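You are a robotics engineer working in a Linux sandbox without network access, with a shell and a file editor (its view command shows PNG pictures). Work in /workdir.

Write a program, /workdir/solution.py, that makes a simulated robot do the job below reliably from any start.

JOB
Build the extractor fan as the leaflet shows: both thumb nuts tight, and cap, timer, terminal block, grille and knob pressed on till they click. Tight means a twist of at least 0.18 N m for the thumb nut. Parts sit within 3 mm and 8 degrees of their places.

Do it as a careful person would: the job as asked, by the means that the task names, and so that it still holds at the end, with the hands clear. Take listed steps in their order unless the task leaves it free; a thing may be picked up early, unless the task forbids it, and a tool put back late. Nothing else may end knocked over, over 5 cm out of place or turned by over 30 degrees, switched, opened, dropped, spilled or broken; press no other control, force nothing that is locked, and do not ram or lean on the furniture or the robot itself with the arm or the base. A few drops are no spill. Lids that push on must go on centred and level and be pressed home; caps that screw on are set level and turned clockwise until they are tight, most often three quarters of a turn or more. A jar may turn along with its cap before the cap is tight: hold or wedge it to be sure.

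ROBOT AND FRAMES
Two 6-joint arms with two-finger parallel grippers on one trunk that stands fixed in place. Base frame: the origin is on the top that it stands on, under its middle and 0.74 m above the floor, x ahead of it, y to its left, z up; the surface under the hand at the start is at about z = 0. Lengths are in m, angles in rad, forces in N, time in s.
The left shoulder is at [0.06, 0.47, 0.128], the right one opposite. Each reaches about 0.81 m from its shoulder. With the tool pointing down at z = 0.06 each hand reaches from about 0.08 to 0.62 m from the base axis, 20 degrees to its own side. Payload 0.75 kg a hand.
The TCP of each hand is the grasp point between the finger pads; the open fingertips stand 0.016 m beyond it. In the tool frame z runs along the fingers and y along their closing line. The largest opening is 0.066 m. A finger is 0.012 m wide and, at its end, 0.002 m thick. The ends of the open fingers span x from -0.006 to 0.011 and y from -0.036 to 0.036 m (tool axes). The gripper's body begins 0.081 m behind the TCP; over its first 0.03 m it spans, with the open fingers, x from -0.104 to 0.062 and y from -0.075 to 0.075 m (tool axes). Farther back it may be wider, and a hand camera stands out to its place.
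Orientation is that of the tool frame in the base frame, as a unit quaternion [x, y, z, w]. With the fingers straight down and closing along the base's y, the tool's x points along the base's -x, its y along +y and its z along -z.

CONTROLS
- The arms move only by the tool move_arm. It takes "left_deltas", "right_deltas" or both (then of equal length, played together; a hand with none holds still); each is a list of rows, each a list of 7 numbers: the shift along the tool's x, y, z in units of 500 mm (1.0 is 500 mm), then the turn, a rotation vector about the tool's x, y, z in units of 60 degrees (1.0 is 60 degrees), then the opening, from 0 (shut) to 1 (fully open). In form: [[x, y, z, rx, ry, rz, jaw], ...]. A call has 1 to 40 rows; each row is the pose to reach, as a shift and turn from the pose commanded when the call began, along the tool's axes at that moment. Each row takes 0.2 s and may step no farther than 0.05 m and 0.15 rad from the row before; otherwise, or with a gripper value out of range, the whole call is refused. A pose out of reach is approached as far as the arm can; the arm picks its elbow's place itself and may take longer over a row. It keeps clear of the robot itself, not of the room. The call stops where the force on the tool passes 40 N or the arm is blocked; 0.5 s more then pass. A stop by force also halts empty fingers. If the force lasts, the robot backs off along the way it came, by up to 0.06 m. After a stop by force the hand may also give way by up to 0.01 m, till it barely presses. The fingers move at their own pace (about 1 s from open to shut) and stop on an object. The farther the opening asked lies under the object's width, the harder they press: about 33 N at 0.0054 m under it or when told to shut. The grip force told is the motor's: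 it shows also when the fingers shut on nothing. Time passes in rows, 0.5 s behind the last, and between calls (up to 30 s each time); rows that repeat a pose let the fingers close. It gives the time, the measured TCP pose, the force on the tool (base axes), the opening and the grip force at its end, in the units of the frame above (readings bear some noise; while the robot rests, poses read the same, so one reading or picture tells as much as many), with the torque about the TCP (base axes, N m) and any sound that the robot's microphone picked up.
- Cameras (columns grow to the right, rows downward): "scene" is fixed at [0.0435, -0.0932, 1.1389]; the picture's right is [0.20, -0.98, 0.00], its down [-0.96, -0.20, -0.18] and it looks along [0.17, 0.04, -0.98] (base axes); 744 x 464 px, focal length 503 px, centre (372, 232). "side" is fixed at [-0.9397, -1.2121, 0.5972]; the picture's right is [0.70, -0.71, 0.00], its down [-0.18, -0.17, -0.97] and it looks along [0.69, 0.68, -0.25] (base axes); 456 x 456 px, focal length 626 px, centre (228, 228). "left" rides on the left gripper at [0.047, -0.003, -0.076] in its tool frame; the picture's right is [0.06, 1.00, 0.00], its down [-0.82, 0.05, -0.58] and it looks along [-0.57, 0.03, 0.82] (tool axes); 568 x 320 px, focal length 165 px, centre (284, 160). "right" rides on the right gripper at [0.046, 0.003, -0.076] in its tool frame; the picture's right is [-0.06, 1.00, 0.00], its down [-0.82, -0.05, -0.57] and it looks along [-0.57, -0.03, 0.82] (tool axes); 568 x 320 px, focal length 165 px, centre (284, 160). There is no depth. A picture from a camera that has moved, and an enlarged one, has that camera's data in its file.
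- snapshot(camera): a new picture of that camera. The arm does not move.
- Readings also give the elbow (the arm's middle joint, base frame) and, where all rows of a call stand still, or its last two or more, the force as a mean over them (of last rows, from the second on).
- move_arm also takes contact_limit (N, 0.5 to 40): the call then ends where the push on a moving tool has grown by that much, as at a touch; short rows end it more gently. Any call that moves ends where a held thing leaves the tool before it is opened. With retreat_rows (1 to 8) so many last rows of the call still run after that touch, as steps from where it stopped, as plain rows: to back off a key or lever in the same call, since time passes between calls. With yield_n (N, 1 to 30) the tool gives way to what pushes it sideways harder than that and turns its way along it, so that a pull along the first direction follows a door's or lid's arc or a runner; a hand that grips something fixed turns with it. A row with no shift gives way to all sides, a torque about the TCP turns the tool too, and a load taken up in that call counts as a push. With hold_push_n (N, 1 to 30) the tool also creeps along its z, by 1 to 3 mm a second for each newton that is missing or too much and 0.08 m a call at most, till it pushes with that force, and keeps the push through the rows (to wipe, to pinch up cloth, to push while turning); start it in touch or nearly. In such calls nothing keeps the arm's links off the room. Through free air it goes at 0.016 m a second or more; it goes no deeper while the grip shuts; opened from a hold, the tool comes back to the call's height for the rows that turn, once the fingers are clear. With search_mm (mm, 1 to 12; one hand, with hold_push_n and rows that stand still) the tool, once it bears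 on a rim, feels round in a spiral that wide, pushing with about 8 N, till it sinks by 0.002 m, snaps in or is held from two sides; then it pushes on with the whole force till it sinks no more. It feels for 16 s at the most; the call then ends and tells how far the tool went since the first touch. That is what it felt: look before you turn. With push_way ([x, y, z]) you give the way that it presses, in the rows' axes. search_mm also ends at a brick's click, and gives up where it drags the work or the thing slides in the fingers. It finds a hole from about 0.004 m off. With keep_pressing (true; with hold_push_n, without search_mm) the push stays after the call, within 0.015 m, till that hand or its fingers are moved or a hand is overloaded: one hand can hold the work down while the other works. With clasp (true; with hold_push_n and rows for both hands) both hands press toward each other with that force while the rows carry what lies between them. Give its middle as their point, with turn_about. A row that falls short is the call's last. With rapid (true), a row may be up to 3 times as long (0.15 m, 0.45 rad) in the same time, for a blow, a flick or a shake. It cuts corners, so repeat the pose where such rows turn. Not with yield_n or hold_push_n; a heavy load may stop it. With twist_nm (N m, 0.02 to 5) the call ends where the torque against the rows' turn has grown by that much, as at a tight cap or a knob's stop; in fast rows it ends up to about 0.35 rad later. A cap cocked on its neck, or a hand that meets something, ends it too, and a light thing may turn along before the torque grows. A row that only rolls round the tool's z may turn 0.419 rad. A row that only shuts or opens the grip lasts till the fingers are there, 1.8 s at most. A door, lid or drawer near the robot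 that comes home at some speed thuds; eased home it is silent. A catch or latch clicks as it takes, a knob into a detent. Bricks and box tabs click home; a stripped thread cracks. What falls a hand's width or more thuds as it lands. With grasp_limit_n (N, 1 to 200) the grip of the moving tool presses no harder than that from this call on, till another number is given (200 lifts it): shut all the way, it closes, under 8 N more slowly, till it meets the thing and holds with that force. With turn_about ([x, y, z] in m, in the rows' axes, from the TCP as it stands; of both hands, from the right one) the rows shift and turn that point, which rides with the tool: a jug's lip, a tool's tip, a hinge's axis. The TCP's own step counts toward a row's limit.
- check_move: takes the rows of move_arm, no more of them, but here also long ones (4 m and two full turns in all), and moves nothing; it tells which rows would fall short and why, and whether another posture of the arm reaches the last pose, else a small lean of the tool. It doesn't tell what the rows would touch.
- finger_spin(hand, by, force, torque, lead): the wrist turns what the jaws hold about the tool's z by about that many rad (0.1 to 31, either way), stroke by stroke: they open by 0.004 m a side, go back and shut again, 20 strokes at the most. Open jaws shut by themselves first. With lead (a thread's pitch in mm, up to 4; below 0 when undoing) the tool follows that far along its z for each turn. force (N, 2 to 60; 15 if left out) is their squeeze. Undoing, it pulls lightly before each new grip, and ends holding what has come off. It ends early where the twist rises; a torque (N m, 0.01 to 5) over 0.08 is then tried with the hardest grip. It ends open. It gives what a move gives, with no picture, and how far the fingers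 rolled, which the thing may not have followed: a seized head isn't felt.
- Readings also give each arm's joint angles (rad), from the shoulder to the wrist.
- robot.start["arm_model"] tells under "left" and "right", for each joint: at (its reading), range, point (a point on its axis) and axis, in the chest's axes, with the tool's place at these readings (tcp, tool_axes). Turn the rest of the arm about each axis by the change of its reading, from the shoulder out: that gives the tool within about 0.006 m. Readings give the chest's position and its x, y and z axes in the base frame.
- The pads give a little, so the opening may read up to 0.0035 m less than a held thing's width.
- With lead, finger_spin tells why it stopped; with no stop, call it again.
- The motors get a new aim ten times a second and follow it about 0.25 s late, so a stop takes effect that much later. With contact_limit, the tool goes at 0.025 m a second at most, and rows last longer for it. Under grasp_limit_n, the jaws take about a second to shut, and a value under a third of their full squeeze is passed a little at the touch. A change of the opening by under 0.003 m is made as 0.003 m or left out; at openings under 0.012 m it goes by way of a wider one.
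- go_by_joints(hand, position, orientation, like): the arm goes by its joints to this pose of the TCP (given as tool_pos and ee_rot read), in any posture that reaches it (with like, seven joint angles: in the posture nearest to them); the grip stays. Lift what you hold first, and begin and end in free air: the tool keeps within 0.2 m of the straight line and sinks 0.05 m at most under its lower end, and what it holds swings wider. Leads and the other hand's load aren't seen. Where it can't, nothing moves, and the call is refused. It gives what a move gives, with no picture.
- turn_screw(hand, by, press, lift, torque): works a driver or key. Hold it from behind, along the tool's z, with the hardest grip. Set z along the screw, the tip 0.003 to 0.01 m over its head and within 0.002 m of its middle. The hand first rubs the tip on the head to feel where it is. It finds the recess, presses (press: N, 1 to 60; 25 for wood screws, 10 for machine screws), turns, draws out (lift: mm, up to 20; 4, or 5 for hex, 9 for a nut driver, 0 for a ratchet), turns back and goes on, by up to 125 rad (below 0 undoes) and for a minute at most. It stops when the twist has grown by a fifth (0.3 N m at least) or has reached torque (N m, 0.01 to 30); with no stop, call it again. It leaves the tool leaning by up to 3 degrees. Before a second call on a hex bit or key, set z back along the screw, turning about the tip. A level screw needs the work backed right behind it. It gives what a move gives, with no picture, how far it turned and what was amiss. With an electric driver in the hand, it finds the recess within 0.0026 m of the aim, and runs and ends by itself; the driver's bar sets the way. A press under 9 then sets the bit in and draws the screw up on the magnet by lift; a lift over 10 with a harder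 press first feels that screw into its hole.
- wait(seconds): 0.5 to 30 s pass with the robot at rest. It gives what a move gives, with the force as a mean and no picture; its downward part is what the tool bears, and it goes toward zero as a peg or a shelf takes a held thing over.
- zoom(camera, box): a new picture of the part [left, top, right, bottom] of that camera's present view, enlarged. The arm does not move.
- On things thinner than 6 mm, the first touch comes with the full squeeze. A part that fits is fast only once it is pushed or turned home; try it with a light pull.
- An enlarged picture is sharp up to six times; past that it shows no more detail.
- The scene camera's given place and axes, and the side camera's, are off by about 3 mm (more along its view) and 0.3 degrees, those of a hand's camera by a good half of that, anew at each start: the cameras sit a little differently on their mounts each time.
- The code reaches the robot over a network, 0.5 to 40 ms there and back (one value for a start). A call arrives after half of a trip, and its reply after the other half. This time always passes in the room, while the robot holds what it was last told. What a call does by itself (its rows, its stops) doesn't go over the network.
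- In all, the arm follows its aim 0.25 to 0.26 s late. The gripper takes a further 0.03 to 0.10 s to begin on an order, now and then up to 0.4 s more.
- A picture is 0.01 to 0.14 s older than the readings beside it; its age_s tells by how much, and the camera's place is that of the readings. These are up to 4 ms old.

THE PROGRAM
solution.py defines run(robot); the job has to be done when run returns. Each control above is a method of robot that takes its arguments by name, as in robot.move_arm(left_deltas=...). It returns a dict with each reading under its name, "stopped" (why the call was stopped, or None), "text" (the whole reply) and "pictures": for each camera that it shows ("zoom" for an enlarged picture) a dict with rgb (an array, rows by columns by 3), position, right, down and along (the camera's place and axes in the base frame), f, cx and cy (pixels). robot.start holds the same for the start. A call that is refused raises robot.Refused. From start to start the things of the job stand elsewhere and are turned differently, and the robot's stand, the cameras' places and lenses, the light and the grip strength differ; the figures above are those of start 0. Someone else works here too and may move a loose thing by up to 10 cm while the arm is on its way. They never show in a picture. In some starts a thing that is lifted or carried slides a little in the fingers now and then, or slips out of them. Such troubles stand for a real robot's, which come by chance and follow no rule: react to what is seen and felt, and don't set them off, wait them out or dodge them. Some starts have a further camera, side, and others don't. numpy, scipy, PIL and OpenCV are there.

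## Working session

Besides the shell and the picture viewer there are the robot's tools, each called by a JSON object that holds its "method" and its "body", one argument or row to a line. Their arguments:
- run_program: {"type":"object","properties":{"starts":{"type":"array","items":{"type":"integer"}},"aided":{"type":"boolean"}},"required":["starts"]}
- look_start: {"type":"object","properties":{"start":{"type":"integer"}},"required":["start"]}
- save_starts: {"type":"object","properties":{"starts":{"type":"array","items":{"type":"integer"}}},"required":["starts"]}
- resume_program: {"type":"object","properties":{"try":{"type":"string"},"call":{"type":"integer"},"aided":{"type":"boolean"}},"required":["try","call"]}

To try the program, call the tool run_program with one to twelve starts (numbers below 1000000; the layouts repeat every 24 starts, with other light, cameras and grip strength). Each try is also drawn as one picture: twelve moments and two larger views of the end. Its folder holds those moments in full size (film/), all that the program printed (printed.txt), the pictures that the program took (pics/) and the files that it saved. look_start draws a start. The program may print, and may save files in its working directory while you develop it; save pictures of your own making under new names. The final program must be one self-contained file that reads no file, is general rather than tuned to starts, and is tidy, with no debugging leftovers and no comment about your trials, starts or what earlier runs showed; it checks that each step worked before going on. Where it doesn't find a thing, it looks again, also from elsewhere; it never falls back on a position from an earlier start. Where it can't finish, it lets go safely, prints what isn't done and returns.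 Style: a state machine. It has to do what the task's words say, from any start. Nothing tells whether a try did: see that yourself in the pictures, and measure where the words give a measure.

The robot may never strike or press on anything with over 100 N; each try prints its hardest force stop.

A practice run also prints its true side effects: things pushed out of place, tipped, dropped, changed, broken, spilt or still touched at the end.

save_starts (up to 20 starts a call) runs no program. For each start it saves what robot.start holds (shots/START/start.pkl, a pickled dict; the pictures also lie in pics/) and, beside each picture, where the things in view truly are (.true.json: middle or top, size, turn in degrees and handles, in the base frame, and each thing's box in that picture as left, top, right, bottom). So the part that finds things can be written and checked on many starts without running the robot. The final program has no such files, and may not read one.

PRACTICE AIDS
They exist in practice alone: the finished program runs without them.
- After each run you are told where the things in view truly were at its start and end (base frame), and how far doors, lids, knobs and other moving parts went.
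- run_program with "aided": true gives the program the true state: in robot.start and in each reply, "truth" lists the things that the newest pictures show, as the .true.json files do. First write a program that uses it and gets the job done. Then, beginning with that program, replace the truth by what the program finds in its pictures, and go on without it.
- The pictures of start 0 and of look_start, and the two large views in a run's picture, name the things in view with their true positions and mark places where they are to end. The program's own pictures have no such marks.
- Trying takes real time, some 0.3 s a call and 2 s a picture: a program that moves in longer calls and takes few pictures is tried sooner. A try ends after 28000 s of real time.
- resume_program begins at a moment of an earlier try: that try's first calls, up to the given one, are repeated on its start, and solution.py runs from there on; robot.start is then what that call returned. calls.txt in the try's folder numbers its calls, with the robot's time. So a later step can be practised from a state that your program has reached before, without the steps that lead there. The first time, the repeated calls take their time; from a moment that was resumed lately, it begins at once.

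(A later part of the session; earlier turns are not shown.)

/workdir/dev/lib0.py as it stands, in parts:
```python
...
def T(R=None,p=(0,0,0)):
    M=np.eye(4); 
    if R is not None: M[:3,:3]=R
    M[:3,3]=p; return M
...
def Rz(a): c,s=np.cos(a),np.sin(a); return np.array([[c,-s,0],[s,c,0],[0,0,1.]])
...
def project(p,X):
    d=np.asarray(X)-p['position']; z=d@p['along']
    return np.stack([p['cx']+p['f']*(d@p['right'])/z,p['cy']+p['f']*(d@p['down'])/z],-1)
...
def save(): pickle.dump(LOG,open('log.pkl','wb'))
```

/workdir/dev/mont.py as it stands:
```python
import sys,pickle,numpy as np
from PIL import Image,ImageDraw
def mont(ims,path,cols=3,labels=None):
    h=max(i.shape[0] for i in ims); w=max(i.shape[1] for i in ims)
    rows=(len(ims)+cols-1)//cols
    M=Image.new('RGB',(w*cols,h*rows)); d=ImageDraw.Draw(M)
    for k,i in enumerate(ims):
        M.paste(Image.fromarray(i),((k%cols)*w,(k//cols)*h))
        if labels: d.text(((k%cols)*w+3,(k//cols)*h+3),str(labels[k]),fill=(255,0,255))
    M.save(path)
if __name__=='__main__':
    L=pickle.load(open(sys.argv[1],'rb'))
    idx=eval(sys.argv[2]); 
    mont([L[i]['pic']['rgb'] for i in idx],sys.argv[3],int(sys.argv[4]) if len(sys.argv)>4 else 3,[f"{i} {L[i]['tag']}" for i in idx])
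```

{"method": "run_program", "body": {
  "starts": [0,3,5],
  "aided": true
}}

```text
start 0: the program ran to its end; ended at 125 s after 163 calls; force stops 0; side effects: none; picture: runs/005_start0/film.png
truly, at the start (base frame, m): fan back plate middle [0.322, 0.075, 0.04], turned 5.0 degrees; fan motor middle [0.426, 0.293, 0.03], turned 31.0 degrees; impeller middle [0.403, 0.413, 0.014], turned -90.0 degrees; capacitor middle [0.168, 0.257, 0.019], turned 132.0 degrees; fan hood middle [0.396, -0.184, 0.047], turned -95.0 degrees; filter pad middle [0.249, -0.237, 0.013], turned -95.0 degrees; spinner cap middle [0.33, 0.251, 0.011], turned 60.0 degrees; timer module middle [0.315, 0.317, 0.017], turned -70.0 degrees; terminal block middle [0.258, 0.25, 0.012], turned -20.0 degrees; thumb nut middle [0.15, -0.171, 0.008], turned 99.0 degrees; thumb nut middle [0.224, -0.176, 0.012], turned -31.0 degrees; round grille middle [0.279, 0.421, 0.022], turned -90.0 degrees; timer knob middle [0.196, 0.423, 0.007], turned 125.0 degrees; purple face cloth middle [0.347, -0.433, 0.018], its own corners [[0.353, -0.424, 0.003], [0.462, -0.379, 0.003], [0.301, -0.505, 0.003], [0.203, -0.389, 0.004]], 34% lying open; bathroom cleaner spray middle [0.437, -0.722, 0.25], turned -8.0 degrees; green parts tray middle [0.345, 0.355, 0.006], turned -90.0 degrees
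truly, at the end (base frame, m): fan back plate middle [0.322, 0.075, 0.04], turned 5.0 degrees; fan motor middle [0.426, 0.293, 0.03], turned 31.0 degrees; impeller middle [0.403, 0.413, 0.014], turned -90.0 degrees; capacitor middle [0.168, 0.257, 0.019], turned 132.0 degrees; fan hood middle [0.396, -0.184, 0.047], turned -95.0 degrees; filter pad middle [0.249, -0.237, 0.013], turned -95.0 degrees; spinner cap middle [0.33, 0.251, 0.011], turned 60.0 degrees; timer module middle [0.315, 0.317, 0.017], turned -70.0 degrees; terminal block middle [0.258, 0.25, 0.012], turned -20.0 degrees; thumb nut middle [0.15, -0.171, 0.008], turned 99.0 degrees; thumb nut middle [0.224, -0.176, 0.012], turned -31.0 degrees; round grille middle [0.279, 0.421, 0.022], turned -90.0 degrees; timer knob middle [0.196, 0.423, 0.007], turned 125.0 degrees; green parts tray middle [0.345, 0.355, 0.006], turned -90.0 degrees; blue parts tray middle [0.346, -0.18, 0.006], turned -95.0 degrees; leaflet middle [0.625, 0.09, 0.133], turned -90.0 degrees
no ik [0.3477 0.0444 0.13  ]
no ik [0.322 0.035 0.13 ]
EXTRA ["left hand out of reach, approached as far as the arm can: row 3 (row 3: the arm would meet the robot's body; short by 0.011 m and 0.105 rad)"]

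start 3: the program ran to its end; ended at 125 s after 165 calls; force stops 0; side effects: none; picture: runs/005_start3/film.png
truly, at the start (base frame, m): fan back plate middle [0.264, 0.093, 0.04], turned -156.0 degrees; fan motor middle [0.414, 0.3, 0.03], turned -94.0 degrees; impeller middle [0.406, 0.434, 0.014], turned -94.0 degrees; capacitor middle [0.168, 0.351, 0.019], turned 52.0 degrees; fan hood middle [0.409, -0.171, 0.047], turned -90.0 degrees; filter pad middle [0.267, -0.236, 0.013], turned -90.0 degrees; spinner cap middle [0.363, 0.354, 0.011], turned -94.0 degrees; timer module middle [0.305, 0.303, 0.017], turned -68.0 degrees; terminal block middle [0.169, 0.284, 0.008], turned -37.0 degrees; thumb nut middle [0.179, -0.072, 0.008], turned -89.0 degrees; thumb nut middle [0.189, -0.149, 0.008], turned -49.0 degrees; round grille middle [0.283, 0.45, 0.022], turned -94.0 degrees; timer knob middle [0.313, 0.362, 0.011], turned -94.0 degrees; purple face cloth middle [0.347, -0.433, 0.018], its own corners [[0.353, -0.424, 0.003], [0.462, -0.379, 0.003], [0.301, -0.505, 0.003], [0.203, -0.389, 0.004]], 34% lying open; bathroom cleaner spray middle [0.437, -0.722, 0.25], turned -8.0 degrees; sanitiser spray middle [0.308, -0.731, 0.25], turned -5.0 degrees
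truly, at the end (base frame, m): fan back plate middle [0.264, 0.093, 0.04], turned -156.0 degrees; fan motor middle [0.414, 0.3, 0.03], turned -94.0 degrees; impeller middle [0.406, 0.434, 0.014], turned -94.0 degrees; capacitor middle [0.168, 0.351, 0.019], turned 52.0 degrees; fan hood middle [0.409, -0.171, 0.047], turned -90.0 degrees; filter pad middle [0.267, -0.236, 0.013], turned -90.0 degrees; spinner cap middle [0.363, 0.354, 0.011], turned -94.0 degrees; timer module middle [0.305, 0.303, 0.017], turned -68.0 degrees; terminal block middle [0.169, 0.284, 0.008], turned -37.0 degrees; thumb nut middle [0.179, -0.072, 0.008], turned -89.0 degrees; thumb nut middle [0.189, -0.149, 0.008], turned -49.0 degrees; round grille middle [0.283, 0.45, 0.022], turned -94.0 degrees; timer knob middle [0.313, 0.362, 0.011], turned -94.0 degrees; blue parts tray middle [0.359, -0.171, 0.006], turned -90.0 degrees; leaflet middle [0.625, 0.09, 0.133], turned -90.0 degrees; green parts tray middle [0.345, 0.38, 0.006], turned -94.0 degrees
EXTRA ["left hand out of reach, approached as far as the arm can: row 3 (row 3: the arm would meet the robot's body; short by 0.011 m and 0.122 rad)"]

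start 5: the program ran to its end; ended at 126 s after 165 calls; force stops 0; side effects: none; picture: runs/005_start5/film.png
truly, at the start (base frame, m): fan back plate middle [0.29, 0.1, 0.04], turned -26.0 degrees; fan motor middle [0.439, 0.29, 0.03], turned -87.0 degrees; impeller middle [0.416, 0.423, 0.014], turned -87.0 degrees; capacitor middle [0.285, 0.274, 0.023], turned -87.0 degrees; fan hood middle [0.4, -0.175, 0.047], turned -90.0 degrees; filter pad middle [0.258, -0.24, 0.013], turned -90.0 degrees; spinner cap middle [0.382, 0.338, 0.011], turned -87.0 degrees; timer module middle [0.36, 0.277, 0.02], turned -87.0 degrees; terminal block middle [0.196, 0.296, 0.008], turned 95.0 degrees; thumb nut middle [0.24, -0.149, 0.012], turned 41.0 degrees; thumb nut middle [0.16, -0.101, 0.008], turned 24.0 degrees; round grille middle [0.292, 0.425, 0.022], turned -87.0 degrees; timer knob middle [0.313, 0.332, 0.011], turned -116.0 degrees; purple face cloth middle [0.347, -0.433, 0.018], its own corners [[0.353, -0.424, 0.003], [0.462, -0.379, 0.003], [0.301, -0.505, 0.003], [0.203, -0.389, 0.004]], 34% lying open; bathroom cleaner spray middle [0.437, -0.722, 0.25], turned -8.0 degrees; sanitiser spray middle [0.308, -0.731, 0.25], turned -5.0 degrees
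truly, at the end (base frame, m): fan back plate middle [0.29, 0.1, 0.04], turned -26.0 degrees; fan motor middle [0.439, 0.29, 0.03], turned -87.0 degrees; impeller middle [0.416, 0.423, 0.014], turned -87.0 degrees; capacitor middle [0.285, 0.274, 0.023], turned -87.0 degrees; fan hood middle [0.4, -0.175, 0.047], turned -90.0 degrees; filter pad middle [0.258, -0.24, 0.013], turned -90.0 degrees; spinner cap middle [0.382, 0.338, 0.011], turned -87.0 degrees; timer module middle [0.36, 0.277, 0.02], turned -87.0 degrees; terminal block middle [0.196, 0.296, 0.008], turned 95.0 degrees; thumb nut middle [0.24, -0.149, 0.012], turned 41.0 degrees; thumb nut middle [0.16, -0.101, 0.008], turned 24.0 degrees; round grille middle [0.292, 0.425, 0.022], turned -87.0 degrees; timer knob middle [0.343, 0.393, 0.011], turned -116.0 degrees; blue parts tray middle [0.35, -0.175, 0.006], turned -90.0 degrees; green parts tray middle [0.361, 0.362, 0.006], turned -87.0 degrees; leaflet middle [0.625, 0.09, 0.133], turned -90.0 degrees
```

```bash
cd /workdir; ls runs; cat runs/005*/printed.txt | head
```

```text
002_start0
003_start0
004_start0
005_start0
005_start3
005_start5
no ik [0.3477 0.0444 0.13  ]
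no ik [0.322 0.035 0.13 ]
EXTRA ["left hand out of reach, approached as far as the arm can: row 3 (row 3: the arm would meet the robot's body; short by 0.011 m and 0.105 rad)"]
EXTRA ["left hand out of reach, approached as far as the arm can: row 3 (row 3: the arm would meet the robot's body; short by 0.011 m and 0.122 rad)"]
```

```bash
cd /workdir; python3 - <<'EOF'
import pickle
for s in (0,5):
    L=pickle.load(open(f'runs/005_start{s}/log.pkl','rb'))
    print([(i,l['tag']) for i,l in enumerate(L)])
EOF
python3 dev/mont.py runs/005_start0/log.pkl 'range(19,50,2)' /tmp/a.png 3; python3 dev/mont.py runs/005_start5/log.pkl 'list(range(51,64,2))+[64,65,67,68,70,71,72,74]' /tmp/b.png 3
```

```text
[(0, 'scene fan back plate'), (1, 'scene fan hood'), (2, 'plate'), (3, 'platez'), (4, 'plate'), (5, 'platez'), (6, 'plate'), (7, 'platez'), (8, 'plate'), (9, 'platez'), (10, 'plate'), (11, 'platez'), (12, 'plate'), (13, 'platez'), (14, 'plate'), (15, 'platez'), (16, 'plate'), (17, 'platez'), (18, 'fan motor'), (19, 'fan motorz'), (20, 'fan motor'), (21, 'fan motorz'), (22, 'impeller'), (23, 'impellerz'), (24, 'impeller'), (25, 'impellerz'), (26, 'spinner cap'), (27, 'spinner capz'), (28, 'spinner cap'), (29, 'spinner capz'), (30, 'timer module'), (31, 'timer modulez'), (32, 'timer module'), (33, 'timer modulez'), (34, 'terminal block'), (35, 'terminal blockz'), (36, 'terminal block'), (37, 'terminal blockz'), (38, 'round grille'), (39, 'round grillez'), (40, 'round grille'), (41, 'round grillez'), (42, 'timer knob'), (43, 'timer knobz'), (44, 'timer knob'), (45, 'timer knobz'), (46, 'capacitor'), (47, 'capacitorz'), (48, 'capacitor'), (49, 'capacitorz'), (50, 'hood'), (51, 'hoodz'), (52, 'hood'), (53, 'hoodz'), (54, 'hood'), (55, 'hoodz'), (56, 'hood'), (57, 'hoodz'), (58, 'hood'),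 (59, 'hoodz'), (60, 'filter pad'), (61, 'filter padz'), (62, 'thumb nut'), (63, 'thumb nutz'), (64, 'grip'), (65, 'gripz'), (66, 'own'), (67, 'grip'), (68, 'gripz'), (69, 'own'), (70, 'grip'), (71, 'gripz'), (72, 'own'), (73, 'grip'), (74, 'gripz'), (75, 'own')]
[(0, 'scene fan back plate'), (1, 'scene fan hood'), (2, 'plate'), (3, 'platez'), (4, 'plate'), (5, 'platez'), (6, 'plate'), (7, 'platez'), (8, 'plate'), (9, 'platez'), (10, 'plate'), (11, 'platez'), (12, 'plate'), (13, 'platez'), (14, 'plate'), (15, 'platez'), (16, 'plate'), (17, 'platez'), (18, 'fan motor'), (19, 'fan motorz'), (20, 'fan motor'), (21, 'fan motorz'), (22, 'impeller'), (23, 'impellerz'), (24, 'impeller'), (25, 'impellerz'), (26, 'spinner cap'), (27, 'spinner capz'), (28, 'spinner cap'), (29, 'spinner capz'), (30, 'timer module'), (31, 'timer modulez'), (32, 'timer module'), (33, 'timer modulez'), (34, 'terminal block'), (35, 'terminal blockz'), (36, 'terminal block'), (37, 'terminal blockz'), (38, 'round grille'), (39, 'round grillez'), (40, 'round grille'), (41, 'round grillez'), (42, 'timer knob'), (43, 'timer knobz'), (44, 'timer knob'), (45, 'timer knobz'), (46, 'capacitor'), (47, 'capacitorz'), (48, 'capacitor'), (49, 'capacitorz'), (50, 'hood'), (51, 'hoodz'), (52, 'hood'), (53, 'hoodz'), (54, 'hood'), (55, 'hoodz'), (56, 'hood'), (57, 'hoodz'), (58, 'hood'), (59, 'hoodz'), (60, 'filter pad'), (61, 'filter padz'), (62, 'thumb nut'), (63, 'thumb nutz'), (64, 'grip'), (65, 'gripz'), (66, 'own'), (67, 'grip'), (68, 'gripz'), (69, 'own'), (70, 'grip'), (71, 'gripz'), (72, 'own'), (73, 'grip'), (74, 'gripz'), (75, 'own')]
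```

View /tmp/a.png

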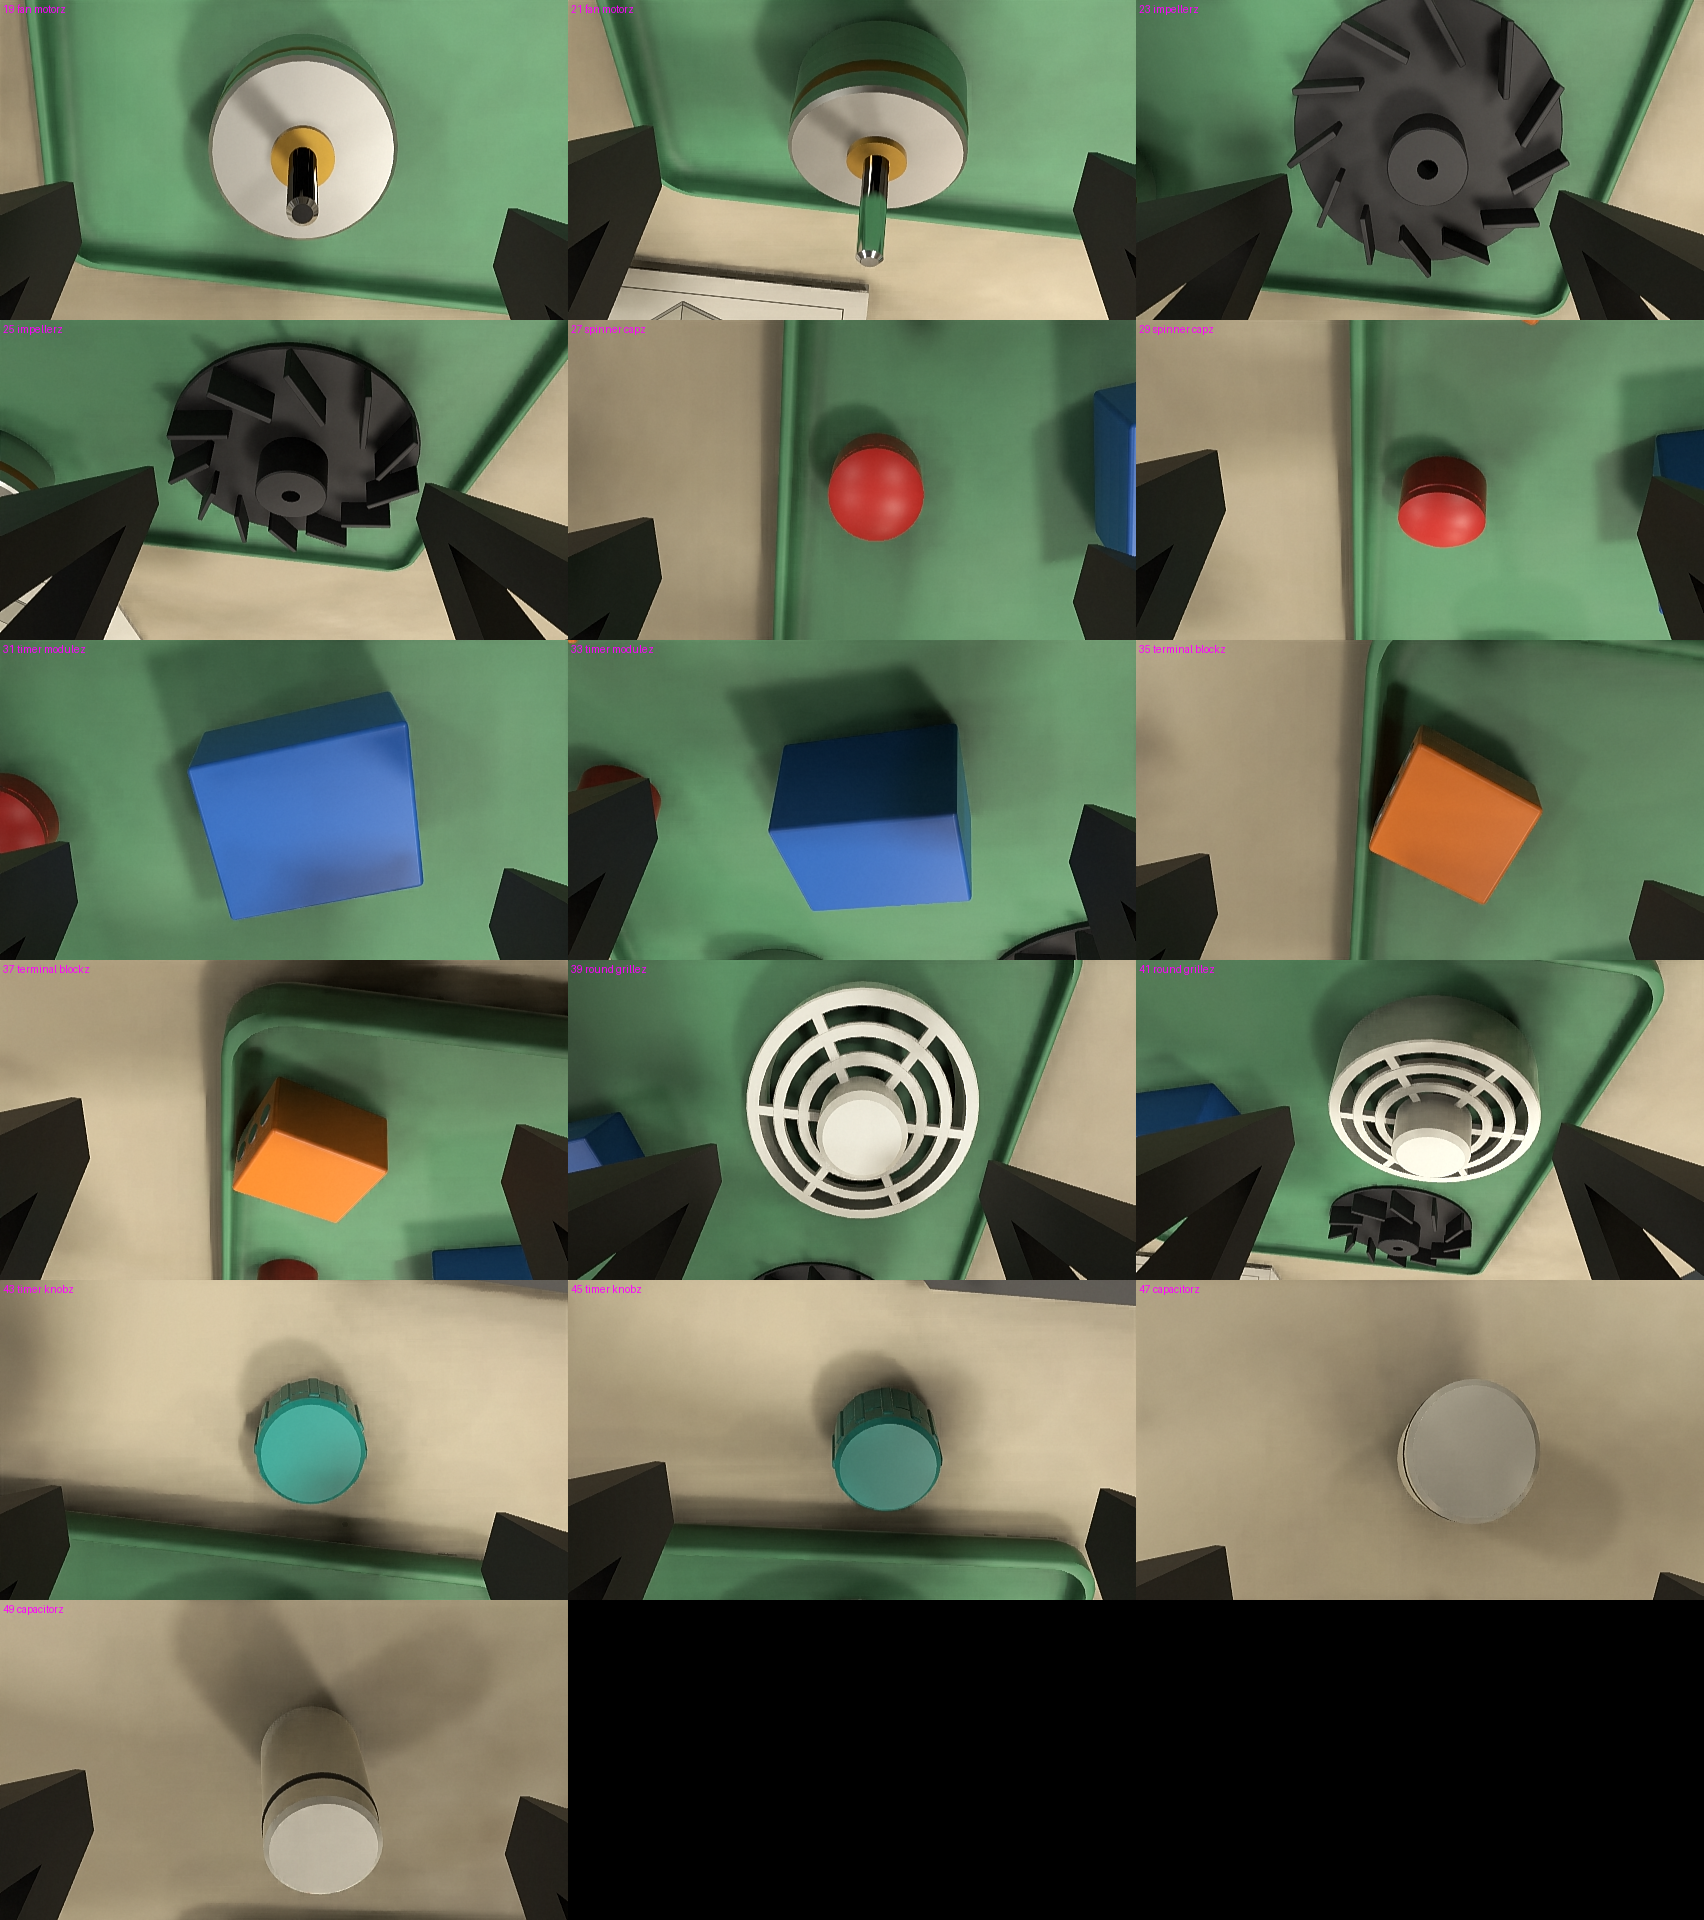

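View /tmp/b.png

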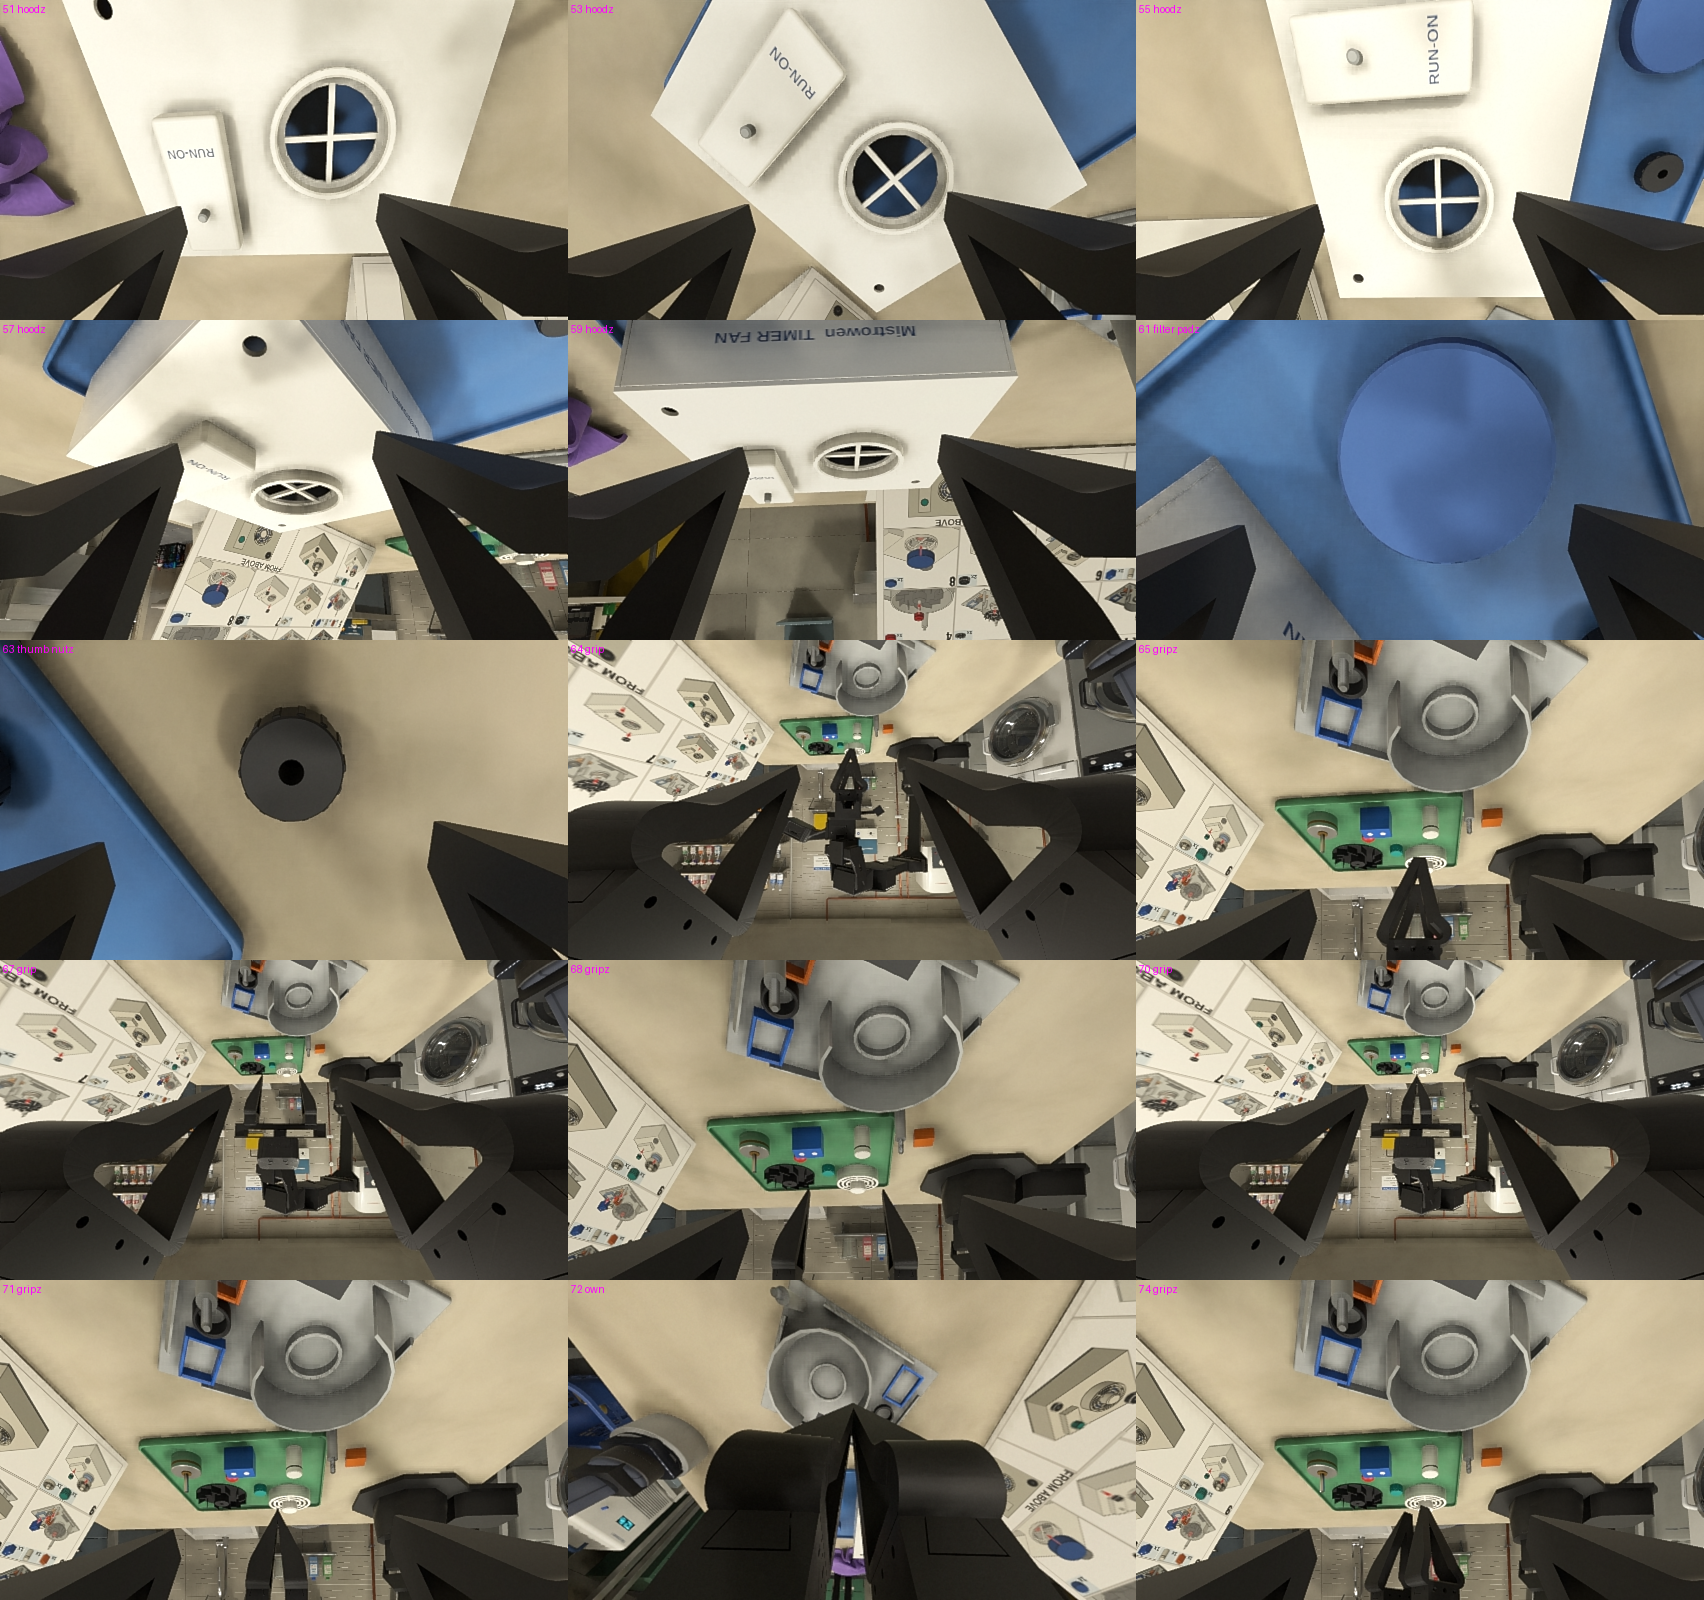

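```bash
cd /workdir; cat > dev/ortho.py <<'EOF'
import pickle,sys,cv2,numpy as np
sys.path.insert(0,'/workdir/dev')
from lib0 import *
from PIL import Image
def ortho(p,M,z,half=(.11,.09),res=.00025):
    xs=np.arange(-half[0],half[0],res); ys=np.arange(half[1],-half[1],-res)
    X,Y=np.meshgrid(xs,ys); P=np.stack([X,Y,0*X+z],-1)@M[:3,:3].T+M[:3,3]
    uv=(project(p,P)-.5).astype('f4')
    im=cv2.remap(p['rgb'],uv[...,0],uv[...,1],cv2.INTER_CUBIC)
    for k in range(-20,21):
        u=int((k*.01+half[0])/res); v=int((half[1]-k*.01)/res)
        for j in range(-20,21):
            cv2.circle(im,(u,int((half[1]-j*.01)/res)),1,(255,0,255),-1)
        cv2.putText(im,str(k*10),(u-10,12),0,.35,(255,255,0)); cv2.putText(im,str(k*10),(0,v+4),0,.35,(255,255,0))
    return im
if __name__=='__main__':
    L=pickle.load(open('runs/005_start5/log.pkl','rb'))
    a=ortho(L[0]['pic'],T(Rz(np.radians(-26)),[.29,.1,0]),.005)
    b=ortho(L[1]['pic'],T(Rz(np.radians(-90)),[.4,-.175,0.004]),.066)
    Image.fromarray(np.hstack([a,b])).save('/tmp/a.png')
EOF
python3 dev/ortho.py
```

```text
(no output)
```

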